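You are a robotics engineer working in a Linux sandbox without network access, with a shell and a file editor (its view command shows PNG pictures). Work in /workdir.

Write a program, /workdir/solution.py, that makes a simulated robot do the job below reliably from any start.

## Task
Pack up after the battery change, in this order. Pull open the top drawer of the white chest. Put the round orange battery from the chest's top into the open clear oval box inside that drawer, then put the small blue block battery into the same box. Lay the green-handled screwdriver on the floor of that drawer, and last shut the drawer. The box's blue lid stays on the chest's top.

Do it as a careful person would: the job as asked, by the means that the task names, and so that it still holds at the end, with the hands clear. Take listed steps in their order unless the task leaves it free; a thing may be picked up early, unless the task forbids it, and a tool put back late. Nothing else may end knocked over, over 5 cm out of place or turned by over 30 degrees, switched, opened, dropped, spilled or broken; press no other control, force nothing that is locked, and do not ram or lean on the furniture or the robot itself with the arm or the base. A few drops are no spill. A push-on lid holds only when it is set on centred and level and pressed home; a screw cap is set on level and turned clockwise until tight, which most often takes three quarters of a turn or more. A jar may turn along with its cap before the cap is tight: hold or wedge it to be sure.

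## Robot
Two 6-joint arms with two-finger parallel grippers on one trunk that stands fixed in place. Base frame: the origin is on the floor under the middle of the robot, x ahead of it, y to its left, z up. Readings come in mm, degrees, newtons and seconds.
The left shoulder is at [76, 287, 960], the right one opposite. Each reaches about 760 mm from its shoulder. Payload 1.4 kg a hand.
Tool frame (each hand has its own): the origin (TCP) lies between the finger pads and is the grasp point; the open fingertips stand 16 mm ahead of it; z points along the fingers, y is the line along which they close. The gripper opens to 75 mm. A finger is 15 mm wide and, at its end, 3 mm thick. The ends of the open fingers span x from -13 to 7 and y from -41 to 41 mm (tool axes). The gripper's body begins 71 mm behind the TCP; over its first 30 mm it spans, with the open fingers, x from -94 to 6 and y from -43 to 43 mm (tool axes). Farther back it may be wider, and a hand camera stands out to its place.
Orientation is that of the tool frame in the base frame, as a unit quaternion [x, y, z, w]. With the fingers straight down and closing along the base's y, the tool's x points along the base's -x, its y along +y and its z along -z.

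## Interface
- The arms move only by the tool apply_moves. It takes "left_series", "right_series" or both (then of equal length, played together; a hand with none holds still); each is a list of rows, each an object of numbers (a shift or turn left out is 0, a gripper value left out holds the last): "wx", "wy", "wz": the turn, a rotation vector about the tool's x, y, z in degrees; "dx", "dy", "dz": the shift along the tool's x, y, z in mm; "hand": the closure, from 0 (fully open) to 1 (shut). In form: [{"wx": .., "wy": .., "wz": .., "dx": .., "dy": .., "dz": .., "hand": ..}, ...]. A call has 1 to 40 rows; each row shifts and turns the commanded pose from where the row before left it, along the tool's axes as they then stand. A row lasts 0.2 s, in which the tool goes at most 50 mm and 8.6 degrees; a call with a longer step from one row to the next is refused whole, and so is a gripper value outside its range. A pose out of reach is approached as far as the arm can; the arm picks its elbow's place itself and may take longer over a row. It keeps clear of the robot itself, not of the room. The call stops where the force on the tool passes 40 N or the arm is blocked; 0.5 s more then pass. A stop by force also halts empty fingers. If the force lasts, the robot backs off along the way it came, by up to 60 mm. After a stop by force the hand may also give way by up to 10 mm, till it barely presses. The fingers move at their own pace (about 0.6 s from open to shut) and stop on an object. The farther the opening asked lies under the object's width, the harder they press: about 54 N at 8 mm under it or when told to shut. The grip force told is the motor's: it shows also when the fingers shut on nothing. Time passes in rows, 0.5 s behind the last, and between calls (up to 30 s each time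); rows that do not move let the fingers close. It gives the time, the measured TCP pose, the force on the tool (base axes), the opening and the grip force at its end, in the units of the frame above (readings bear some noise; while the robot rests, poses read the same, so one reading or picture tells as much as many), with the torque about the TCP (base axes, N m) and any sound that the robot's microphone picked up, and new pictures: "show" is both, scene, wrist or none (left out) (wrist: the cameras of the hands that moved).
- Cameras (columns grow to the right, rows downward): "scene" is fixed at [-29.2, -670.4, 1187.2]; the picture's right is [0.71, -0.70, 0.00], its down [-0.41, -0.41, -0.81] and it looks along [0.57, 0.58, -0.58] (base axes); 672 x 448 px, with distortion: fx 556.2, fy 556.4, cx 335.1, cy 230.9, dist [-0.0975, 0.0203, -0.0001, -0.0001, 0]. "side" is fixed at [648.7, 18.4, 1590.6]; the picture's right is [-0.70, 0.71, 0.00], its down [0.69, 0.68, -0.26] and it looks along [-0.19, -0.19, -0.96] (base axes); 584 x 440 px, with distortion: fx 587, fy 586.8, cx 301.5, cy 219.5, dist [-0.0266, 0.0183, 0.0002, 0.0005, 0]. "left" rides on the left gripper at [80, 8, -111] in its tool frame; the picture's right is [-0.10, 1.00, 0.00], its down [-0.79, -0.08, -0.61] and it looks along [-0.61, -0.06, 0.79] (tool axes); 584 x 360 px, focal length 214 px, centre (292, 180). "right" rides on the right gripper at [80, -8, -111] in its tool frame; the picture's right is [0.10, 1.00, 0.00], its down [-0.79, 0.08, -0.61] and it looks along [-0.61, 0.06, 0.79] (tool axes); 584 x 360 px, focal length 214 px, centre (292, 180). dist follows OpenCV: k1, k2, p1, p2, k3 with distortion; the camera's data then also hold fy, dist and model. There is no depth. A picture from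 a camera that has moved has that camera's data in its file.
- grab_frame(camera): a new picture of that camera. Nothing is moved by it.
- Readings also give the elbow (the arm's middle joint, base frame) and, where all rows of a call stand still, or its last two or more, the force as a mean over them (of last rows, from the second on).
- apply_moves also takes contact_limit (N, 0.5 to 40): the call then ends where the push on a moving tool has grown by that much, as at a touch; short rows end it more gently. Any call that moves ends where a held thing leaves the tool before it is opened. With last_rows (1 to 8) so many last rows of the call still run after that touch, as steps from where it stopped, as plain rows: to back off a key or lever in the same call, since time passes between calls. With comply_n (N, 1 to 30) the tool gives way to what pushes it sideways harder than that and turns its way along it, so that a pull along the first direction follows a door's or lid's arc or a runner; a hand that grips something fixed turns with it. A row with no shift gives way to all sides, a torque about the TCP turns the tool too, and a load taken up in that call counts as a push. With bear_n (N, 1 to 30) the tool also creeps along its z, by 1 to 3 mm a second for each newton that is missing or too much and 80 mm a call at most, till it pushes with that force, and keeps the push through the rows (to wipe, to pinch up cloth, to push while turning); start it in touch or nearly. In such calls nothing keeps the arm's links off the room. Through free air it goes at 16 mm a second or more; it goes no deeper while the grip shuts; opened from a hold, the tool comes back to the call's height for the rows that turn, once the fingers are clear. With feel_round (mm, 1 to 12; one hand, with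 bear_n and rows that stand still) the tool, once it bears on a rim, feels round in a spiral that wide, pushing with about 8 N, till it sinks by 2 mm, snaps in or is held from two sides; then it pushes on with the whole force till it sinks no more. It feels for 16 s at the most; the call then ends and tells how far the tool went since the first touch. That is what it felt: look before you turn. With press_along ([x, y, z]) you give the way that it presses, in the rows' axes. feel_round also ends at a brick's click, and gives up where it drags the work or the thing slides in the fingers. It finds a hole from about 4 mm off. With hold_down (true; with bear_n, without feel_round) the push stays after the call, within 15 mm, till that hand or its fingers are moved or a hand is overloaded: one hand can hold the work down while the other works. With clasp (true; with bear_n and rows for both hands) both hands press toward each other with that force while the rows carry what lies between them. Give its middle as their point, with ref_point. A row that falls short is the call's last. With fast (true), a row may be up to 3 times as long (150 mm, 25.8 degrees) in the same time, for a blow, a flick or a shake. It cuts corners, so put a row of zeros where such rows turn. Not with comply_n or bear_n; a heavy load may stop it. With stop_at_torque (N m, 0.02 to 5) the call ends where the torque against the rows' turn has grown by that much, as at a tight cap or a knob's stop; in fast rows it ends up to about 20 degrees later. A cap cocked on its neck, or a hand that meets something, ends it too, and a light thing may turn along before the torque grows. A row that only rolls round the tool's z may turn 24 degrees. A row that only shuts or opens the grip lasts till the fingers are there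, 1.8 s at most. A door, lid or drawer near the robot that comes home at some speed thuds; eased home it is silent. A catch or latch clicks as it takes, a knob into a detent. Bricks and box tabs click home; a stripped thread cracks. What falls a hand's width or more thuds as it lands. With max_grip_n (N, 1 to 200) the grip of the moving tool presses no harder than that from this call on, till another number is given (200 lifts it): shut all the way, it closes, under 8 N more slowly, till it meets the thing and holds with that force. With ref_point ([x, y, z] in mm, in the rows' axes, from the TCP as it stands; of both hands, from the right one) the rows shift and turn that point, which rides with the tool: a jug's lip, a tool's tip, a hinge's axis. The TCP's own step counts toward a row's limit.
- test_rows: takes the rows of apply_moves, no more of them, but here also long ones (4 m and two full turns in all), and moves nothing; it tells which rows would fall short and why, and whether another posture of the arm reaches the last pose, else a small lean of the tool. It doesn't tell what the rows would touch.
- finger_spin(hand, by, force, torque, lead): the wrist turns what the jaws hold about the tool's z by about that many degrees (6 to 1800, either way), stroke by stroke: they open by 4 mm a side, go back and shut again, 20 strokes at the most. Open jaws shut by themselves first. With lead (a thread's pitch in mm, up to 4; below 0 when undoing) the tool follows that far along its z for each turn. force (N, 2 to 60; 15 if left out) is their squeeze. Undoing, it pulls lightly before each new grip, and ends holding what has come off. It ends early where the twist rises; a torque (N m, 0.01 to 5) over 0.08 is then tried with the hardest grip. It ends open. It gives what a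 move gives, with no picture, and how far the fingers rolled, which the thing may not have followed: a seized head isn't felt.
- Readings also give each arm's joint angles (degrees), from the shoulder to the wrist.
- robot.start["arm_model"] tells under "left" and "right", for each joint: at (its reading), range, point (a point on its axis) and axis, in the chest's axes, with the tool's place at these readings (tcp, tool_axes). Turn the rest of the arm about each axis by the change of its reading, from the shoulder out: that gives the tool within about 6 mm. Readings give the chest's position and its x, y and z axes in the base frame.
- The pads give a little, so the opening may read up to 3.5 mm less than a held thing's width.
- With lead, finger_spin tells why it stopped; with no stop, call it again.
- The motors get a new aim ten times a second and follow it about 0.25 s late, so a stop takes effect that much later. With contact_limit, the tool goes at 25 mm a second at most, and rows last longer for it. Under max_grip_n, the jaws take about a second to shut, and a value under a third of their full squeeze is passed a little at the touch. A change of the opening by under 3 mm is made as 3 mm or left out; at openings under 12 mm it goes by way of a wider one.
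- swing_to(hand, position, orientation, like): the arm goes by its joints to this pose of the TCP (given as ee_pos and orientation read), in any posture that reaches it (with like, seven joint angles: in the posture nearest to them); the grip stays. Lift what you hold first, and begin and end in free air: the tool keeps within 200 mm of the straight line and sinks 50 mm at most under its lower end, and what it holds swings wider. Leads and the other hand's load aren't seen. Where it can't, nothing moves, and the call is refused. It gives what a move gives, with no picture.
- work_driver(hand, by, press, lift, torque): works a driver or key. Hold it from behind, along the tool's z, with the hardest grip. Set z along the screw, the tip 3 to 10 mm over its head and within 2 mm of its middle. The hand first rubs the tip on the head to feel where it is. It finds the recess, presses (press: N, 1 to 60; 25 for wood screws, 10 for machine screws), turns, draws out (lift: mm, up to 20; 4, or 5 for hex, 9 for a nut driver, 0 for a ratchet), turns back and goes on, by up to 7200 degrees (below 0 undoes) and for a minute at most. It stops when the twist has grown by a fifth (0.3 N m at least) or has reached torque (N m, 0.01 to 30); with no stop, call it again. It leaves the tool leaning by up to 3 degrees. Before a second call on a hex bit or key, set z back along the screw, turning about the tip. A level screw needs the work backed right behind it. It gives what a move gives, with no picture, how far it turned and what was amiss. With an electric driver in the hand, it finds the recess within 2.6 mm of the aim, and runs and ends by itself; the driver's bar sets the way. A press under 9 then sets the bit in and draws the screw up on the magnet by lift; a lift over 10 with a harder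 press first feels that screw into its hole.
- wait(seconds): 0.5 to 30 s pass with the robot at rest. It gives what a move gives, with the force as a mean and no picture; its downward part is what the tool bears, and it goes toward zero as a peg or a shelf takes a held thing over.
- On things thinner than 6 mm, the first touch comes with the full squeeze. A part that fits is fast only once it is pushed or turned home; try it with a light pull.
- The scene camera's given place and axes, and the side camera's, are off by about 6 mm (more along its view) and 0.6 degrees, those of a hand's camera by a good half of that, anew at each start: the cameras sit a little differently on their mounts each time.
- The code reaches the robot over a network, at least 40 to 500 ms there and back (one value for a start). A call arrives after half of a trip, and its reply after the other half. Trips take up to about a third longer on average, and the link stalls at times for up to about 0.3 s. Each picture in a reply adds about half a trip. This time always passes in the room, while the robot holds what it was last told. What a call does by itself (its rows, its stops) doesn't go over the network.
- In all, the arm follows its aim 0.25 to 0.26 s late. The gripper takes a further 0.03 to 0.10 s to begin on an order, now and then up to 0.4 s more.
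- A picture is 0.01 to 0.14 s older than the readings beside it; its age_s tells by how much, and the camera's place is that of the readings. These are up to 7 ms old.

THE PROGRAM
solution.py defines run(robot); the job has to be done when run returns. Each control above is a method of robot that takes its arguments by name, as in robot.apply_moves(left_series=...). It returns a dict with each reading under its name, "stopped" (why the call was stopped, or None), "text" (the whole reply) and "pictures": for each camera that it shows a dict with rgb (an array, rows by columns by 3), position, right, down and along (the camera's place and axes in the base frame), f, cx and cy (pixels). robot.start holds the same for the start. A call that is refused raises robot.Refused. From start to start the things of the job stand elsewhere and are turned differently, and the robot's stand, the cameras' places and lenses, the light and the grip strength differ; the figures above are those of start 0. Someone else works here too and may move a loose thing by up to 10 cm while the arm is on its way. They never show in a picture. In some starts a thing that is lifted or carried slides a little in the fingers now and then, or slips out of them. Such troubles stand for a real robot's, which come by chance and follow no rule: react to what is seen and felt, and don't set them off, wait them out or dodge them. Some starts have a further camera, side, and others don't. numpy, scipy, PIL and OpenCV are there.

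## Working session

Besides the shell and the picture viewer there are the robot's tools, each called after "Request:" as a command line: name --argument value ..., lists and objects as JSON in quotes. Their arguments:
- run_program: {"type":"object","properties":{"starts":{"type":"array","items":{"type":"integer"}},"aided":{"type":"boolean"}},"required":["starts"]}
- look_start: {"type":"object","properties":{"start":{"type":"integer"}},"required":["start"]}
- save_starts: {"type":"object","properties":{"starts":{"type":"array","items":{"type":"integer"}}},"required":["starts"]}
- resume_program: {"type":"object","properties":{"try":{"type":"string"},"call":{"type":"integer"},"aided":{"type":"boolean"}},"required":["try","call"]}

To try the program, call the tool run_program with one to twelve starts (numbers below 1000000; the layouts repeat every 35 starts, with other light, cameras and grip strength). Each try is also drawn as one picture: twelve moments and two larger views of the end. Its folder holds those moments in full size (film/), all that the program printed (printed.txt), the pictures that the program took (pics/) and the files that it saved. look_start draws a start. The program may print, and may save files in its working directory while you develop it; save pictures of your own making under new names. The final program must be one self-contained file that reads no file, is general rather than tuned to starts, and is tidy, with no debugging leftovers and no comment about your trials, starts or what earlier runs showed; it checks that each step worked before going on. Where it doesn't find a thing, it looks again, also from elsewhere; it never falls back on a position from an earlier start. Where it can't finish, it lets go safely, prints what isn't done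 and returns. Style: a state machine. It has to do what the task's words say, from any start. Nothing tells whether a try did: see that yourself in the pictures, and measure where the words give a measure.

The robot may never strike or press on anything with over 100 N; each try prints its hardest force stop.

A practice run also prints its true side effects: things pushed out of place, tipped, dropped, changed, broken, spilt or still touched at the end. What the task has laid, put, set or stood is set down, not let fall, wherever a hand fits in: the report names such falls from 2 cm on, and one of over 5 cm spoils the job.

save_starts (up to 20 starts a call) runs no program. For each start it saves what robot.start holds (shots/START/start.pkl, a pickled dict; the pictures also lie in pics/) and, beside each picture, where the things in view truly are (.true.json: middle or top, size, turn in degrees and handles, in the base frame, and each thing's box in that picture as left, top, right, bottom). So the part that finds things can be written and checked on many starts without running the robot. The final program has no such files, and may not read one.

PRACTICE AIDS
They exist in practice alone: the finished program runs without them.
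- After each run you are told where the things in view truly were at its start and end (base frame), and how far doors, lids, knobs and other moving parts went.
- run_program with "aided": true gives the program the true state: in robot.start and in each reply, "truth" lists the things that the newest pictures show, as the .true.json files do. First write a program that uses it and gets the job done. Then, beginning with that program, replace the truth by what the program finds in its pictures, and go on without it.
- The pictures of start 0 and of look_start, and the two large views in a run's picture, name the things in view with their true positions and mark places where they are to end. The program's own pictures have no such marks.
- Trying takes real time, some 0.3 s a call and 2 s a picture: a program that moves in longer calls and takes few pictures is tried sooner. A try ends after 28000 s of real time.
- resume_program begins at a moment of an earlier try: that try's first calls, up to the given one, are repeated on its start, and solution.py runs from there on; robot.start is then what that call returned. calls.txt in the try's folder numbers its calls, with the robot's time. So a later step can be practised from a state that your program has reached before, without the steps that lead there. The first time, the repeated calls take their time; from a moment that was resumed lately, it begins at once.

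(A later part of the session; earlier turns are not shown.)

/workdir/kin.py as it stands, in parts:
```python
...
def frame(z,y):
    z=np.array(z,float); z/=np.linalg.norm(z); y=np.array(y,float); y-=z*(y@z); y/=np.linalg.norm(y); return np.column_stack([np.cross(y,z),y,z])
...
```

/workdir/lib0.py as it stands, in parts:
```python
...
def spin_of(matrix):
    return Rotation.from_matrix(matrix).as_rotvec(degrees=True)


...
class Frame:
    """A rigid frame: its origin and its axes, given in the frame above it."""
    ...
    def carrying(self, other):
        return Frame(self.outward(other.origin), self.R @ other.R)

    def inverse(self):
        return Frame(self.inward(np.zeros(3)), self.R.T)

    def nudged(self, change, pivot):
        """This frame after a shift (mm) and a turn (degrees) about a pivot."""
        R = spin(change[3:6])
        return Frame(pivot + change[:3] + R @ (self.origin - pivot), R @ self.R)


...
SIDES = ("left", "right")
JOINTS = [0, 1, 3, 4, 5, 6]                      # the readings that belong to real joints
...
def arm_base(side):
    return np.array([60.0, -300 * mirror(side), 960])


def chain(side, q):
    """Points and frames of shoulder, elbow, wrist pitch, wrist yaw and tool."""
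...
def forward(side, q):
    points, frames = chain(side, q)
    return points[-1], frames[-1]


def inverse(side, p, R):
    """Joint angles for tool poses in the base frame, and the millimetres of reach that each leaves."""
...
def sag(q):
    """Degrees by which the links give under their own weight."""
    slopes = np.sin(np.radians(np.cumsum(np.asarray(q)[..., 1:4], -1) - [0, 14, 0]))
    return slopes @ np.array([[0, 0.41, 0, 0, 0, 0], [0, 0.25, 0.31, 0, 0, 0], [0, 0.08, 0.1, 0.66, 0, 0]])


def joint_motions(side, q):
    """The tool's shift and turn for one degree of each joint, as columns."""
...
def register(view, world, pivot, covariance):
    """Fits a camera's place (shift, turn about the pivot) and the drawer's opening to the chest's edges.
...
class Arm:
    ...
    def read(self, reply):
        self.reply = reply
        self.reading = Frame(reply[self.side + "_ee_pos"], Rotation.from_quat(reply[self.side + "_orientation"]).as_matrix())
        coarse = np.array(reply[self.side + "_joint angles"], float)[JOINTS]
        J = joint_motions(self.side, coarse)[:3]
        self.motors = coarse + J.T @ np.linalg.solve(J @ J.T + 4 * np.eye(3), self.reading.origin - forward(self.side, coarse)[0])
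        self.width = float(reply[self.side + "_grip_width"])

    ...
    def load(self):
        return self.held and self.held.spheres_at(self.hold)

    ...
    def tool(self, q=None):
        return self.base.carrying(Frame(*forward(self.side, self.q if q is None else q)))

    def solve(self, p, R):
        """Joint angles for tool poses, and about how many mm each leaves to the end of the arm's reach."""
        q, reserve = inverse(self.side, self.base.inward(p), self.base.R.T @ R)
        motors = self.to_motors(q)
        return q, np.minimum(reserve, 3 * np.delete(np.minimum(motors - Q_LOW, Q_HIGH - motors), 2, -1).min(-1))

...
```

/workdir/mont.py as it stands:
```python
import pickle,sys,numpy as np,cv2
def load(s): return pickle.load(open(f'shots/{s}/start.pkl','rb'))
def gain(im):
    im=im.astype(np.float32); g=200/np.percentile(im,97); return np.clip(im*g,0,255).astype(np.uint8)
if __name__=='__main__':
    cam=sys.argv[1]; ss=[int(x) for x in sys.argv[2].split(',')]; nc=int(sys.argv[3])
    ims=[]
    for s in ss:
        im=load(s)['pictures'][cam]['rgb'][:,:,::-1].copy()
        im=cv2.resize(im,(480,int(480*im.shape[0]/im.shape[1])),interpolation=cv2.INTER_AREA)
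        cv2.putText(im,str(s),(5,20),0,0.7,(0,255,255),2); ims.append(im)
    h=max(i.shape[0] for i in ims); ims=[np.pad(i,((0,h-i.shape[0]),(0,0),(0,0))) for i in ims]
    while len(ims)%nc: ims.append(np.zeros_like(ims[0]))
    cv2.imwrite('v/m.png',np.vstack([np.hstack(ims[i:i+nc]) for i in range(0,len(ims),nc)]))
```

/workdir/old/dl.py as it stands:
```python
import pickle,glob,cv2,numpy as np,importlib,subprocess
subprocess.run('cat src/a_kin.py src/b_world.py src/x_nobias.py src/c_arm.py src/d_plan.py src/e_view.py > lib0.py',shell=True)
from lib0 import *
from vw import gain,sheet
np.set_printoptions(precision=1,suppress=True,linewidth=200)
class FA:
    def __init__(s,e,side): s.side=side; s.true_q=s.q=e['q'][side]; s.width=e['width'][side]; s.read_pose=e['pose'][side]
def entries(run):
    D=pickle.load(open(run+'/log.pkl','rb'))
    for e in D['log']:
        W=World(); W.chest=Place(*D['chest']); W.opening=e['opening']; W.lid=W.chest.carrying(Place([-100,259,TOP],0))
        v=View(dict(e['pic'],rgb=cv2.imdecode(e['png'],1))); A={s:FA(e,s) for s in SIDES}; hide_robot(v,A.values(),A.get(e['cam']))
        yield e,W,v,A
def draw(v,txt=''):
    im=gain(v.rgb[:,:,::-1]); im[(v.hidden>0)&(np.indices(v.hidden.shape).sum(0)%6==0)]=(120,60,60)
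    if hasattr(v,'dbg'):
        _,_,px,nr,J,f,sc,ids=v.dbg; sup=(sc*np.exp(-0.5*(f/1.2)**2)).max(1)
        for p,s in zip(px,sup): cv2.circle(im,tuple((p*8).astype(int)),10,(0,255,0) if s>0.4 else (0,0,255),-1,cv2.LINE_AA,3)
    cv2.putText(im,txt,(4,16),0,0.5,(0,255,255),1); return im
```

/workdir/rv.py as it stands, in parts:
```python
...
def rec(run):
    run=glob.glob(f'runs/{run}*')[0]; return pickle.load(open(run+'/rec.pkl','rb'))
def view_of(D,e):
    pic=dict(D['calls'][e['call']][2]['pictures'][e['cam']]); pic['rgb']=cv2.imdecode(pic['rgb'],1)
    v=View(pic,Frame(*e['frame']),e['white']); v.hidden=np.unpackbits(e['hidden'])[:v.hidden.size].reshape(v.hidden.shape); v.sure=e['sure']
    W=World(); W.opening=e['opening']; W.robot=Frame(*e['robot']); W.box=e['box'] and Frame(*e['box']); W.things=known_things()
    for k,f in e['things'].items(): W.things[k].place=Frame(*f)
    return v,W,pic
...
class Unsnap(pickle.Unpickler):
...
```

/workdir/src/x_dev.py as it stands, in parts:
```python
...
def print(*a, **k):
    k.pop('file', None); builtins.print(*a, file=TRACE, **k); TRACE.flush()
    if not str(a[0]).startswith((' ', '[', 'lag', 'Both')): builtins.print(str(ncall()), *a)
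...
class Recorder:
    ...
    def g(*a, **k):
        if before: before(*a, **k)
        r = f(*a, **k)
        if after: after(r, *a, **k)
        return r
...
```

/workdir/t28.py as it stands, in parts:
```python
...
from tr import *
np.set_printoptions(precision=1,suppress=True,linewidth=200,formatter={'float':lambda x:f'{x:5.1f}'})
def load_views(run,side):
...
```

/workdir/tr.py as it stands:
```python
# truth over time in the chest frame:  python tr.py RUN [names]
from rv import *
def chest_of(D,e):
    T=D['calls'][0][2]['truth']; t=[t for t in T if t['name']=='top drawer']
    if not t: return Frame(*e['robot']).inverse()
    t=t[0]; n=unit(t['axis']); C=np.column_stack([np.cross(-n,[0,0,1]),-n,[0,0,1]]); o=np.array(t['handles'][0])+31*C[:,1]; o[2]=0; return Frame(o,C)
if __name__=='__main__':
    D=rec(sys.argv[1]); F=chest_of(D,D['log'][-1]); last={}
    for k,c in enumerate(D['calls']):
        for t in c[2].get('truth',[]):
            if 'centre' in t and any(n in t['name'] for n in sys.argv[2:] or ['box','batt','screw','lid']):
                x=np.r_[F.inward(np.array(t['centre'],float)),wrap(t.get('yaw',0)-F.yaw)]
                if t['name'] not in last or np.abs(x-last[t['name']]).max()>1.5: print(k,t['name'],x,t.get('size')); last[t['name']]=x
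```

```bash
cd /workdir && export OMP_NUM_THREADS=1 OPENBLAS_NUM_THREADS=1 && cat > mkd.py <<'E'
# dataset of polished camera poses with their information -> data.pkl
from tr import *
out=pickle.load(open('data.pkl','rb')) if os.path.exists('data.pkl') else {}
for a in sys.argv[1:]:
  for run in sorted(glob.glob(f'runs/{a}*')):
    D=pickle.load(open(run+'/rec.pkl','rb')); F=chest_of(D,None if D['calls'][0][2].get('truth') else D['log'][-1]); F=F.carrying(Frame((-1,2,0)))
    S=Unsnap(io.BytesIO([x for x in D['snaps'] if x[1]=='find_chest'][0][2])).load()
    for side in SIDES:
        rows=[]
        for e in D['log']:
            if e['cam']!=side or not e['sure']: continue
            rs=[c for c in D['calls'][:e['call']+1] if side+'_ee_pos' in c[2]]; arm=S.arms[side]; arm.read(rs[-1][2]); v,W,_=view_of(D,e)
            if run.endswith('015_start12') and e['call'] in (162,178): v.frame=Frame(v.frame.origin-[17,0,0],v.frame.R)
            piv=v.frame.carrying(arm.mount.inverse()).origin
            c,I,s=register(v,W,piv,np.diag(np.r_[[3]*3,[.5]*3,.5]**2)); v.frame=v.frame.nudged(c,piv); I=I+np.diag([0]*6+[1.0]); I=I[:6,:6]-np.outer(I[:6,6],I[6,:6])/I[6,6]
            K=np.kron(np.eye(2),F.R); tool=F.carrying(v.frame).carrying(arm.mount.inverse())
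            prev=[np.array(c[2][side+'_joint angles'])[JOINTS] for c in rs[-12:]]
            rows.append(dict(call=e['call'],m=arm.motors.copy(),p=tool.origin,R=tool.R,I=K@I@K.T,sup=s.mean(),n=len(s),held=e['held'] and e['held'][0],mount=arm.mount.origin,prev=prev))
        out[run[5:],side]=rows
pickle.dump(out,open('data.pkl','wb'))
E
python mkd.py 015 016 && cat > fitm.py <<'E'
from dl import *
np.set_printoptions(precision=1,suppress=True,linewidth=220,formatter={'float':lambda x:f'{x:5.1f}'})
DATA=pickle.load(open('data.pkl','rb'))
def feats(side,r,q):
    (sh,el,pi,ya,tcp),(up,fo,wr,to)=chain(side,q); J=joint_motions(side,q); Z=np.zeros((3,3)); I=np.eye(3)
    rot=lambda c,A: np.vstack([np.radians(np.cross(A.T,tcp-c)).T,A])
    tr=lambda A: np.vstack([A,0*A])
    sl=np.sin(np.radians(np.cumsum(q[1:4])-[0,14,0]))
    com=tcp+to@[-30,0,-110]; g=lambda c,ax: np.cross(com-c,[0,0,-1.])@ax
    tq=np.array([g(pi,up[:,1]),g(ya,J[3:,4]),g(ya,J[3:,5])])
    return dict(j0=J[:,:1],j1=J[:,1:2],j2=J[:,2:3],jw=J[:,3:],bt=tr(I),br=rot(arm_base(side),I),ct=tr(to),cr=rot(tcp+to@r['mount'],to),
        link=tr(np.column_stack([up[:,2],fo[:,2],fo[:,0],wr[:,2],up[:,1]])),sag=J[:,1:4]*sl,axes=np.hstack([rot(sh,up[:,[0,2]]),rot(el,fo[:,[0,2]]),rot(pi,wr[:,[2]])]),
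        back=J[:,3:]*np.tanh(tq/8),tq=J[:,3:]*tq/100,gain=J*(q-np.array([30,70,70,20,90,0]))/57,back1=J[:,1:3]*np.sign([sl[0]*1.5+sl[1],sl[1]+.3*sl[2]]))
BASE=dict(j0=.2,j1=.2,j2=.25,jw=2.4,bt=12,br=.7,ct=1.0,cr=.3)
def prep(side,rows):
    off=np.zeros(6)
    for it in range(2):
        o=[]
        for r in rows:
            q=r['m']+sag(r['m'])+off; p,R=forward(side,q); o.append(np.linalg.solve(joint_motions(side,q)[3:,3:],spin_of(r['R']@R.T)))
        off[3:]+=np.median(o,0)
    out=[]
    for r in rows:
        q=r['m']+sag(r['m'])+off; p,R=forward(side,q); f=feats(side,r,q); y=np.r_[r['p']-p,spin_of(r['R']@R.T)]+f['jw']@off[3:]
        out.append((f,y,np.linalg.inv(r['I']/2+np.diag(np.r_[[1/900]*3,[1/16]*3])),r))
    return out
PRE={k:prep(k[1],v) for k,v in DATA.items() if len(v)>5}
def fit(pri,noise=(.9,.1),detail=False):
    ll=0; loo=[]; P={}
    for key,rows in PRE.items():
        H=np.vstack([np.hstack([f[k]*s for k,s in pri.items()]) for f,_,_,_ in rows]); y=np.concatenate([r[1] for r in rows]); C=H@H.T
        for i,r in enumerate(rows): C[6*i:6*i+6,6*i:6*i+6]+=r[2]+np.diag(np.repeat(noise,3)**2)
        Ci=np.linalg.inv(C); a=Ci@y; ll+=-.5*y@a-.5*np.linalg.slogdet(C)[1]; P[key]=(H.T@a)*np.concatenate([[s]*rows[0][0][k].shape[1] for k,s in pri.items()])
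        if detail:
            for i,r in enumerate(rows):
                if i>=2:
                    n=6*i; mu=C[n:n+6,:n]@np.linalg.solve(C[:n,:n],y[:n]); S=C[n:n+6,n:n+6]-C[n:n+6,:n]@np.linalg.solve(C[:n,:n],C[:n,n:n+6]); e=y[n:n+6]-mu
                    loo.append((key,r[3]['call'],e,e@np.linalg.solve(S,e),np.sqrt(np.trace(r[2][:3,:3])),np.sqrt(np.trace(S[:3,:3]))))
    return (ll,loo,P) if detail else ll
if __name__=='__main__':
    l0=fit(BASE); print(len(PRE),sum(map(len,PRE.values())),l0)
    for k,ss in dict(j0=(.5,),j1=(.5,1),j2=(.5,1),ct=(2,4),cr=(.15,.6),br=(.4,1.2),link=(1,3),sag=(.3,1),axes=(.2,.6),back=(.1,.4),tq=(.2,.6),gain=(.15,.5),back1=(.1,.3)).items():
        print(k,[(s,round(fit({**BASE,k:s})-l0)) for s in ss])
    for n in ((.4,.1),(.9,.05),(1.5,.1),(.4,.05)): print(n,round(fit(BASE,n)-l0))
    _,loo,P=fit(BASE,detail=True)
    for k,p in P.items(): print(k,p)
    for x in sorted(loo,key=lambda x:-x[3])[:25]: print(*x[:3],'chi %.0f view sd %.1f pred sd %.1f'%x[3:])
E
python fitm.py
```

```text
23 396 -971.617776368955
j0 [(0.5, -2)]
j1 [(0.5, 6), (1, -1)]
j2 [(0.5, 12), (1, 9)]
ct [(2, -2), (4, -27)]
cr [(0.15, 6), (0.6, -28)]
br [(0.4, -1), (1.2, -22)]
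link [(1, 88), (3, 119)]
sag [(0.3, 39), (1, -11)]
axes [(0.2, 27), (0.6, -24)]
back [(0.1, 36), (0.4, 15)]
tq [(0.2, 44), (0.6, 52)]
gain [(0.15, 75), (0.5, 40)]
back1 [(0.1, 6), (0.3, 11)]
(0.4, 0.1) -280
(0.9, 0.05) -84
(1.5, 0.1) -24
(0.4, 0.05) -489
('015_start12', 'left') [ -0.0  -0.1  -0.1  -0.9   0.4  -2.8  -4.6  -6.4  -0.5   0.3  -0.8   0.1  -0.9  -0.1   0.4  -0.3  -0.1   0.0]
('015_start12', 'right') [ -0.1   0.3  -1.0   5.3  -1.0  -0.3  13.0   2.2   3.4  -0.1   0.0  -1.2  -1.1  -0.3   2.4   0.2   0.0   0.1]
('015_start2', 'left') [ -0.0  -0.2  -0.1   1.4  -0.4   0.2   3.6  -3.2  -2.9   0.1  -0.7   0.2  -1.3  -0.0   1.0   0.0  -0.2  -0.0]
('015_start2', 'right') [ -0.0  -0.2  -0.3   2.7   0.3   0.6  12.6   0.0  -1.7   0.1   0.1  -0.1  -0.7   0.7  -1.0  -0.0   0.3  -0.1]
('015_start6', 'left') [ -0.0   0.0   0.0  -1.8   1.5   0.8  -8.6  -6.1   0.9  -0.1  -0.3   0.2  -0.6   0.2   0.0  -0.3  -0.1  -0.1]
('015_start7', 'left') [ -0.1   0.1   0.3  -3.6  -2.4  -4.3 -14.9  -5.8   3.1   0.4  -1.0   0.9  -0.3   0.7   0.1  -0.0   0.1  -0.1]
('015_start7', 'right') [ -0.0   0.1   0.4   0.6  -2.8   0.8   5.9  -5.6   0.8  -0.2  -0.7  -0.6  -0.8  -0.6   0.4  -0.1  -0.2   0.1]
('016_start13', 'left') [  0.0   0.2   0.5   3.2  -0.7  -0.3  14.4  -0.8  -4.8   0.4  -1.5  -0.2  -0.9  -0.2  -0.2  -0.2  -0.1   0.0]
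('016_start13', 'right') [  0.0   0.0   0.2   1.3   1.0  -1.4   6.9  -1.3  -2.1   0.2  -0.8   0.5  -1.6   0.4   0.2   0.3  -0.0  -0.1]
('016_start18', 'left') [ -0.0   0.1  -0.0   0.6  -0.7   1.6   1.5  -1.8  -0.1   0.0  -0.6   0.4  -1.1  -0.2  -1.3  -0.1  -0.4   0.0]
('016_start18', 'right') [  0.0   0.5   0.6  -1.3  -0.7   2.9  -0.6  -5.0   0.9  -0.0  -1.3   0.0  -1.4   0.6  -0.3   0.2   0.2  -0.0]
('016_start20', 'left') [  0.0   0.1   0.0   1.8   1.0  -2.7   7.0  -4.8  -2.4   0.5  -1.0  -0.2  -1.1  -0.5   0.0  -0.1  -0.0   0.1]
('016_start20', 'right') [  0.0   0.2  -0.0   4.0   1.2  -0.4  11.4  -3.1   1.3   0.3  -0.6   0.4   0.2   0.8   4.0   0.1   0.0  -0.2]
('016_start22', 'left') [  0.1  -0.5  -0.3   1.8   2.5  -0.5   5.0  -6.4  -1.8   0.1  -0.2  -0.7  -1.5  -0.2   0.6   0.0   0.3   0.0]
('016_start22', 'right') [ -0.1   0.2   0.3   2.4  -2.1  -0.2  10.5  -2.6  -2.7  -0.1  -1.0  -0.8  -0.1   0.4   0.3   0.2  -0.2  -0.1]
('016_start29', 'left') [  0.0   0.2   0.2  -3.1   1.5   0.9  -9.9  -2.7   5.8   0.1  -0.6  -0.2  -0.0  -0.4  -0.1  -0.2   0.2   0.1]
('016_start29', 'right') [ -0.0   0.1   0.1   2.2  -0.2   0.6  11.2  -1.0   2.0  -0.0  -0.4  -0.0  -0.6  -0.2   1.1  -0.2   0.0   0.1]
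('016_start3', 'left') [ -0.0   0.0   0.2  -4.4  -0.7   3.0 -16.4   2.0   4.4   0.1  -0.6   0.4  -0.1   0.6   1.0  -0.0   0.1  -0.2]
('016_start3', 'right') [ -0.0  -0.0   0.3   0.2  -2.1   0.7   5.5  -3.4   3.5  -0.2  -0.5  -0.5  -0.7   0.2  -0.8   0.0   0.3  -0.0]
('016_start31', 'left') [ -0.0   0.0  -0.1   2.3  -1.2  -3.4   9.9  -1.3  -0.2  -0.1  -0.7   0.3  -0.3  -0.0  -0.2  -0.1  -0.4   0.1]
('016_start31', 'right') [ -0.0  -0.2   0.0  -0.2  -1.6   3.1   2.2  -6.7   2.4  -0.1  -0.3  -0.2  -1.6   0.8   0.4   0.3   0.3  -0.1]
('016_start6', 'left') [  0.0   0.1   0.1  -1.9   1.6   1.2  -7.3  -5.0   0.2  -0.1  -0.5  -0.0  -0.8   0.0  -0.3  -0.3  -0.1  -0.0]
('016_start6', 'right') [  0.0   0.2   0.3  -1.4  -0.3   1.2  -2.6  -3.2   2.7  -0.0  -0.9   0.1   0.6  -0.2   0.7   0.0  -0.4   0.1]
('015_start12', 'right') 148 [ -9.0  -3.4   2.6  -0.3   0.3  -0.6] chi 90 view sd 6.8 pred sd 7.1
('015_start12', 'right') 146 [ -8.4  -3.3   1.7  -0.2   0.2  -0.4] chi 60 view sd 8.7 pred sd 8.9
('015_start12', 'right') 159 [ -4.0  -2.2   2.5  -0.4   0.5  -0.6] chi 38 view sd 11.7 pred sd 11.8
('015_start12', 'right') 118 [ -6.6  -7.6   1.9  -0.0   0.4  -0.9] chi 36 view sd 2.9 pred sd 3.5
('016_start20', 'right') 106 [ -7.6   0.4   0.2  -0.5   0.3  -0.0] chi 36 view sd 1.6 pred sd 2.9
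('015_start12', 'right') 116 [ -5.6  -6.0   2.0   0.1   0.5  -0.8] chi 33 view sd 2.8 pred sd 3.4
('016_start20', 'right') 152 [  6.9   1.9   2.5  -0.5   0.2  -0.3] chi 31 view sd 2.5 pred sd 3.2
('016_start22', 'right') 90 [ -2.7  -0.4   1.7  -0.3  -1.0  -0.3] chi 28 view sd 3.3 pred sd 4.1
('016_start13', 'left') 22 [  3.0   2.5  -1.0  -0.2   0.9  -0.6] chi 26 view sd 2.5 pred sd 3.7
('016_start20', 'right') 108 [ -4.6   1.0   1.1  -0.4   0.3   0.1] chi 25 view sd 1.8 pred sd 2.7
('016_start13', 'left') 151 [  1.5   2.4   3.0   0.3  -0.6   0.3] chi 24 view sd 3.4 pred sd 3.8
('016_start13', 'left') 163 [ -2.9  -2.9   1.3   0.7   0.7   0.7] chi 23 view sd 5.4 pred sd 5.7
('016_start18', 'right') 117 [ -2.4   2.6   3.3  -0.2   0.0   0.2] chi 21 view sd 1.7 pred sd 2.6
('015_start7', 'left') 196 [ -1.6  -1.1   1.3   0.6   0.3  -0.1] chi 20 view sd 2.7 pred sd 3.6
('016_start3', 'left') 48 [ -1.2  -0.3   3.5   0.4   0.4   0.0] chi 19 view sd 7.9 pred sd 8.5
('016_start13', 'left') 51 [ -0.5  -2.8   0.9  -0.0  -0.6   0.3] chi 19 view sd 30.0 pred sd 30.1
('015_start12', 'right') 126 [ -6.5  -4.4   0.1   0.1   0.1  -0.4] chi 17 view sd 2.8 pred sd 3.4
('016_start18', 'right') 44 [  1.2   2.2   4.3   0.2  -0.7  -0.4] chi 17 view sd 5.6 pred sd 6.6
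('016_start20', 'right') 122 [  5.3  -5.2   2.3  -0.1  -0.4  -0.2] chi 17 view sd 19.6 pred sd 19.7
('016_start3', 'left') 54 [  1.2  -1.2  -5.1   0.3  -0.5   0.8] chi 17 view sd 4.5 pred sd 5.7
('015_start7', 'right') 65 [ -1.5  -4.1   1.3   0.8   0.2   0.3] chi 17 view sd 2.6 pred sd 3.5
('016_start20', 'right') 168 [  3.2   3.7   2.3  -0.1   0.6  -0.2] chi 16 view sd 4.4 pred sd 4.8
('016_start13', 'left') 41 [ -2.7  -5.0  -1.6  -0.0   0.0  -0.2] chi 15 view sd 3.9 pred sd 4.6
('016_start22', 'left') 27 [ -0.5   1.5  -3.6   0.7  -0.0  -0.3] chi 15 view sd 6.0 pred sd 6.9
('015_start7', 'left') 55 [ -2.6  -3.2  -2.1  -0.1   0.2  -0.1] chi 15 view sd 5.2 pred sd 5.8
```

```bash
cd /workdir && ls && wc -l src/*.py && cat src/a_kin.py src/b_world.py
```

```text
__pycache__
aims.py
audit.py
build.sh
cache.py
cam.py
data.pkl
dev.py
dl.py
e1.py
e2.py
e3.py
e4.py
ed.py
fitb.py
fitb2.py
fitf.py
fitm.py
kin.py
lay.py
lib0.py
lib1.py
mkd.py
mont.py
o0.txt
o1.txt
old
pics
reach.py
reg.pkl
regall.py
runs
rv.py
shots
solution.py
src
start0
summ.py
t1.py
t10.py
t11.py
t12.py
t13.py
t14.py
t15.py
t16.py
t17.py
t18.py
t19.py
t2.py
t20.py
t21.py
t22.py
t23.py
t24.py
t25.py
t26.py
t27.py
t28.py
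t3.py
t4.py
t5.py
t6.py
t7.py
t8.py
t9.py
tr.py
v
views.pkl
vote.py
vote2.py
vote3.py
vw.py
   238 src/a_kin.py
    97 src/b_world.py
   307 src/c_view.py
   286 src/d_arm.py
   131 src/e_eyes.py
   275 src/f_things.py
   240 src/g_plan.py
   415 src/h_job.py
    78 src/x_dev.py
  2067 total
from collections import Counter
from types import SimpleNamespace

import cv2
import numpy as np
from scipy import ndimage
from scipy.optimize import minimize
from scipy.spatial.distance import cdist
from scipy.spatial.transform import Rotation

# ---------------------------------------------------------------- small geometry

UP = np.array([0.0, 0.0, 1.0])


def turn(axis, degrees):
    """Rotation matrices about a coordinate axis (0, 1, 2) for any array of angles."""
    a = np.radians(np.asarray(degrees, float))
    i, j = (axis + 1) % 3, (axis + 2) % 3
    m = np.zeros(a.shape + (3, 3))
    m[..., axis, axis] = 1
    m[..., i, i] = m[..., j, j] = np.cos(a)
    m[..., j, i] = np.sin(a)
    m[..., i, j] = -np.sin(a)
    return m


def spin(vector):
    """Rotation matrix of a rotation vector in degrees."""
    return Rotation.from_rotvec(vector, degrees=True).as_matrix()


def spin_of(matrix):
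    return Rotation.from_matrix(matrix).as_rotvec(degrees=True)


def unit(v):
    v = np.asarray(v, float)
    return v / np.maximum(np.linalg.norm(v, axis=-1, keepdims=True), 1e-9)


def heading(degrees):
    return turn(2, degrees)[..., 0]


def wrap(degrees, period=360.0):
    return (degrees + period / 2) % period - period / 2


def combos(*values):
    """Every combination of the given values, one array for each."""
    return [g.ravel() for g in np.meshgrid(*[np.asarray(v, float) for v in values], indexing="ij")]


def line(a, b, step):
    a, b = np.asarray(a, float), np.asarray(b, float)
    return np.linspace(a, b, int(np.ceil(np.linalg.norm(b - a) / step)) + 1)


class Frame:
    """A rigid frame: its origin and its axes, given in the frame above it."""

    def __init__(self, origin=(0, 0, 0), R=np.eye(3)):
        self.origin, self.R = np.array(origin, float), np.array(R, float)

    @property
    def yaw(self):
        return float(np.degrees(np.arctan2(self.R[1, 0], self.R[0, 0])))

    def outward(self, points):
        points = np.asarray(points)
        kind = np.result_type(points.dtype, np.float32)
        return points @ self.R.T.astype(kind) + self.origin.astype(kind)

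    def inward(self, points):
        points = np.asarray(points)
        kind = np.result_type(points.dtype, np.float32)
        return (points - self.origin.astype(kind)) @ self.R.astype(kind)

    def carrying(self, other):
        return Frame(self.outward(other.origin), self.R @ other.R)

    def inverse(self):
        return Frame(self.inward(np.zeros(3)), self.R.T)

    def nudged(self, change, pivot):
        """This frame after a shift (mm) and a turn (degrees) about a pivot."""
        R = spin(change[3:6])
        return Frame(pivot + change[:3] + R @ (self.origin - pivot), R @ self.R)


def level(x, y, z, yaw):
    return Frame((x, y, z), turn(2, yaw))


def rigid_motions(points, pivot):
    """How points move for each unit of a shift and a turn about a pivot: (n, 6, 3)."""
    turns = np.radians(np.cross(np.eye(3), (points - pivot)[:, None]))
    return np.concatenate([np.broadcast_to(np.eye(3), turns.shape), turns], 1)


def box_distance(points, low, high):
    low, high = np.asarray(low, np.float32), np.asarray(high, np.float32)
    x, y, z = [np.abs(points[..., k] - (low[k] + high[k]) / 2) - (high[k] - low[k]) / 2 for k in range(3)]
    outside = np.sqrt(np.maximum(x, 0) ** 2 + np.maximum(y, 0) ** 2 + np.maximum(z, 0) ** 2)
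    return outside + np.minimum(np.maximum(np.maximum(x, y), z), 0)


def oval_distance(points, length, width):
    """Level distance from the outline of an oval lying along x; below zero inside."""
    return np.hypot(np.maximum(np.abs(points[..., 0]) - (length - width) / 2, 0), points[..., 1]) - width / 2


def oval_points(length, width, heights, n=24):
    a = np.radians(np.linspace(-90, 90, n))
    half = np.stack([(length - width) / 2 + width / 2 * np.cos(a), width / 2 * np.sin(a)], -1)
    return np.array([(x, y, z) for z in heights for x, y in np.vstack([half, -half])])


# ---------------------------------------------------------------- the arms' kinematics

SIDES = ("left", "right")
JOINTS = [0, 1, 3, 4, 5, 6]                      # the readings that belong to real joints
Q_LOW = np.array([-146.0, -86, 15, -86, 6, -116])
Q_HIGH = np.array([170.0, 117, 172, 86, 174, 116])
UPPER_ARM = 264.0
FOREARM = np.array([-60.0, 0, 245])
WRIST = 74.0
TOOL = np.array([44.0, 0, 166.3])
TIP = 16.0                                       # fingertips ahead of the TCP
FULL_OPEN = 75.0
LINKS = 11                                       # spheres that cover an arm without its hand


def mirror(side):
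    return 1.0 if side == "right" else -1.0


def arm_base(side):
    return np.array([60.0, -300 * mirror(side), 960])


def chain(side, q):
    """Points and frames of shoulder, elbow, wrist pitch, wrist yaw and tool."""
    q, s = np.asarray(q, float), mirror(side)
    yaw = turn(2, s * q[..., 0])
    upper = yaw @ turn(1, q[..., 1])
    fore = upper @ turn(1, q[..., 2])
    wrist = fore @ turn(1, q[..., 3])
    tool = wrist @ turn(0, s * (q[..., 4] - 90)) @ turn(2, s * q[..., 5])
    points = [arm_base(side) + 20 * yaw[..., 0]]
    points.append(points[-1] + UPPER_ARM * upper[..., 2])
    points.append(points[-1] + fore @ FOREARM)
    points.append(points[-1] + WRIST * wrist[..., 2])
    points.append(points[-1] + tool @ TOOL)
    return points, [upper, fore, wrist, tool]


def forward(side, q):
    points, frames = chain(side, q)
    return points[-1], frames[-1]


def inverse(side, p, R):
    """Joint angles for tool poses in the base frame, and the millimetres of reach that each leaves."""
    s, fore = mirror(side), np.linalg.norm(FOREARM)
    w = p - R @ TOOL - arm_base(side)
    yaw = np.degrees(np.arctan2(w[..., 1], w[..., 0]))
    m = turn(2, -yaw) @ R
    pitch = np.arctan2(m[..., 0, 2], m[..., 2, 2]) % (2 * np.pi)
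    swing = -np.degrees(np.arcsin(np.clip(m[..., 1, 2], -1, 1)))
    roll = np.degrees(np.arctan2(m[..., 1, 0], m[..., 1, 1]))
    out = np.hypot(w[..., 0], w[..., 1]) - 20 - WRIST * np.sin(pitch)
    up = w[..., 2] - WRIST * np.cos(pitch)
    c = (out ** 2 + up ** 2 - UPPER_ARM ** 2 - fore ** 2) / (2 * UPPER_ARM * fore)
    bend = np.arccos(np.clip(c, -1, 1))
    shoulder = np.degrees(np.arctan2(out, up) - np.arctan2(fore * np.sin(bend), UPPER_ARM + fore * np.cos(bend)))
    elbow = np.degrees(bend + np.arctan2(-FOREARM[0], FOREARM[2]))
    q = np.stack([s * yaw, shoulder, elbow, np.degrees(pitch) - shoulder - elbow, 90 + s * swing, s * roll], -1)
    return q, UPPER_ARM + fore - np.hypot(out, up)


def sag(q):
    """Degrees by which the links give under their own weight."""
    slopes = np.sin(np.radians(np.cumsum(np.asarray(q)[..., 1:4], -1) - [0, 14, 0]))
    return slopes @ np.array([[0, 0.41, 0, 0, 0, 0], [0, 0.25, 0.31, 0, 0, 0], [0, 0.08, 0.1, 0.66, 0, 0]])


def joint_motions(side, q):
    """The tool's shift and turn for one degree of each joint, as columns."""
    (shoulder, elbow, pitch, yaw, tcp), (upper, _, wrist, tool) = chain(side, q)
    s = mirror(side)
    axes = np.array([s * UP, upper[:, 1], upper[:, 1], upper[:, 1], s * wrist[:, 0], s * tool[:, 2]])
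    levers = tcp - np.array([arm_base(side), shoulder, elbow, pitch, yaw, yaw])
    return np.hstack([np.radians(np.cross(axes, levers)), axes]).T


def hand_spheres(width):
    """The hand's outline as spheres (x, y, z, radius) in the tool frame, fingertips first."""
    out = []
    for z, back, thick in ((15, -7, 3), (8, -12, 4), (0, -19, 5.5), (-8, -27, 7), (-16, -35, 9), (-25, -45, 12),
                           (-34, -58, 16), (-42, -70, 19), (-50, -85, 23), (-58, -95, 26), (-67, -95, 28)):
        for x in line([5], [back], 11)[:, 0]:
            slim = thick * np.interp(x, (back, 5), (0.6 if z > -45 else 0.85, 1))
            for s in (-1, 1):
                out.append((x, s * (width / 2 + slim - 1), z, 1))
                if z > -10 or x == back:
                    out.append((x, s * (width / 2 + 1), z, 1))
    out += [(x, y, z, 8) for x in (-86, -65, -44, -23, -2) for y in (-35, 0, 35) for z in (-79, -90)]
    out += [(-78, 0, -98, 14)] + [(-44, 0, z, 31) for z in (-110, -135)]
    out += [(x, 0, -119, 7) for x in range(0, 80, 15)] + [(87, y, -120, 16) for y in (-8, 8)]
    return np.array(out, np.float32)


def arm_spheres(side, q, width, extra=None):
    """Centres (..., n, 3) and radii of spheres that cover an arm, its hand and what that holds."""
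    (shoulder, elbow, pitch, yaw, tcp), (_, fore, wrist, tool) = chain(side, q)
    links = [(shoulder + t * (elbow - shoulder), r) for t, r in ((0.35, 30), (0.55, 30), (0.78, 30), (1, 52))]
    links += [(elbow + fore @ np.array([-60.0, 0, z]), r) for z, r in ((40, 54), (95, 46), (150, 38), (200, 36))]
    links += [(pitch, 40), (yaw, 36), (yaw - 58 * wrist[..., 0], 38)]
    local = hand_spheres(width) if extra is None else np.vstack([hand_spheres(width), extra])
    hand = tcp[..., None, :] + local[:, :3] @ np.swapaxes(tool, -1, -2)
    centres = np.concatenate([hand, np.stack([c for c, _ in links], -2)], -2)
    return centres.astype(np.float32), np.concatenate([local[:, 3], [r for _, r in links]]).astype(np.float32)


PLATE = ((-92, -442, 788), (172, 442, 842))
COLUMN_RADIUS = 78.0


def body_distance(points):
    """Distance from the robot's plate, column, mast and arm bases."""
    x, y, z = points[..., 0], points[..., 1], points[..., 2]
    column = np.maximum(np.hypot(x, y) - COLUMN_RADIUS, z - 800)
    mast = np.hypot(x + 45, y) - 40
    bases = np.maximum(np.hypot(x - 60, np.abs(y) - 300) - 45, z - 985)
    head = box_distance(points, (-110, -130, 1380), (80, 130, 1700))
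    return np.minimum.reduce([box_distance(points, *PLATE), column, mast, bases, head])


# ---------------------------------------------------------------- the chest and its corner
# Once the chest is found, all places are given in its frame: the origin is on the floor under
# the middle of the fronts, x runs to the right along them, y into the chest, z up.

HALF_WIDTH, DEPTH, TOP = 237.5, 385.0, 603.0
FRONT_LOW, FRONT_HIGH, FRONT_THICK = 402.0, 584.0, 18.0
HANDLE = np.array([1.0, -33, 492])
INNER_HALF, OUTER_HALF, INNER_FRONT, INNER_BACK, WALL_TOP, FLOOR = 184.0, 202.3, 36.0, 362.0, 533.5, 425.0
TRAVEL = 300.0
BOX_LENGTH, BOX_WIDTH, BOX_TOP, BOX_FLOOR = 181.0, 96.0, 523.0, 427.0


def handle_point(offset, opening=0.0):
    """The middle of the bowed bar, so far along it from the handle's centre."""
    offset = np.asarray(offset, float)
    return HANDLE + np.stack([offset, 14 * (offset / 60) ** 2 - opening, 0 * offset], -1)


class World:
    """What is known of the room; all of it comes from the pictures and readings of this run."""

    def __init__(self):
        self.robot = None                        # the robot's base frame
        self.opening = 0.0
        self.doubt = 0.5                         # how far the opening may be off
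        self.box = None
        self.things = {}
        self.clutter = np.zeros((0, 3))          # spots of the drawer's floor where something else lies

    def solids(self, opening=None):
        """The chest and its top drawer as boxes."""
        d = self.opening if opening is None else opening
        boxes = [((-HALF_WIDTH, 0, 0), (HALF_WIDTH, DEPTH, TOP))]
        if d > 1:
            boxes += [((-HALF_WIDTH, -d, FRONT_LOW), (HALF_WIDTH, FRONT_THICK - d, FRONT_HIGH)),
                      ((-OUTER_HALF, -d, FRONT_LOW), (OUTER_HALF, INNER_FRONT - d, WALL_TOP)),
                      ((-OUTER_HALF, -d, FRONT_LOW), (OUTER_HALF, 0, FLOOR)),
                      ((-OUTER_HALF, -d, FRONT_LOW), (-INNER_HALF, 0, WALL_TOP)),
                      ((INNER_HALF, -d, FRONT_LOW), (OUTER_HALF, 0, WALL_TOP))]
        if d > 60:
            boxes[0] = (-HALF_WIDTH, 0, FRONT_HIGH + 1), (HALF_WIDTH, DEPTH, TOP)
            boxes += [((-HALF_WIDTH, 0, 0), (HALF_WIDTH, DEPTH, FLOOR)),
                      ((-HALF_WIDTH, 0, 0), (-INNER_HALF, DEPTH, TOP)),
                      ((INNER_HALF, 0, 0), (HALF_WIDTH, DEPTH, TOP)),
                      ((-HALF_WIDTH, INNER_BACK - d, 0), (HALF_WIDTH, DEPTH, TOP))]
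        return boxes

    def move_drawer(self, opening):
        """Takes the drawer to a new opening, with what lies in it."""
        shift = Frame((0, self.opening - opening, 0))
        self.opening, self.doubt = opening, 4.0
        self.box = self.box and shift.carrying(self.box)
        self.clutter = shift.outward(self.clutter)
        for thing in self.things.values():
            if thing.place is not None and thing.place.origin[2] < FRONT_HIGH:
                thing.place = shift.carrying(thing.place)

    def fixed_distance(self, points, opening=None, handle=True):
        """Distance from the furniture and the walls of its corner."""
        if self.robot is None:
            return points[..., 2] - TOP - 100
        d = self.opening if opening is None else opening
        walls = np.minimum(points[..., 0] + HALF_WIDTH + 8, DEPTH + 8 - points[..., 1])
        near = points[..., 2] < TOP + 70
        result = np.minimum(walls, points[..., 2] - TOP)
        points, gap = points[near], walls[near]
        lower_handles, lock = ((-68, -39, 100), (68, 0, 316)), ((-204, -d, 548), (-180, 62 - d, 574))
        for low, high in self.solids(d) + [lower_handles, lock] + [((-68, -39 - d, 485), (68, -d, 499))] * handle:
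            gap = np.minimum(gap, box_distance(points, low, high))
        result[near] = gap
        return result

    def loose_distance(self, points, skip=()):
        """Distance from the box and the other things on and in the chest."""
        near = points[..., 2] < TOP + 70
        result = points[..., 2] - TOP - 25
        points, gap = points[near], np.full(near.sum(), 99, np.float32)
        if self.box is not None and self.box not in skip:
            wall = np.abs(oval_distance(self.box.inward(points), BOX_LENGTH, BOX_WIDTH) + 1.5) - 1.5
            above = points[..., 2] - BOX_TOP
            gap = np.minimum(gap, np.where(above > 0, np.hypot(np.maximum(wall, 0), above), wall))
        for thing in self.things.values():
            if thing not in skip and thing.place is not None:
                gap = np.minimum(gap, thing.distance(points))
        result[near] = gap
        return result

    def in_box(self, thing):
        spot = self.box.inward(thing.place.origin)
        return oval_distance(spot, BOX_LENGTH, BOX_WIDTH) < -3 and thing.place.origin[2] < BOX_TOP

    def caught(self, points):
        """Which points lie over the chest's top or the open drawer, where what falls is not lost."""
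        x, y = np.abs(points[..., 0]), points[..., 1]
        return np.where(y > 0, x < HALF_WIDTH - 8, (x < INNER_HALF - 8) & (y > INNER_FRONT - self.opening))
```

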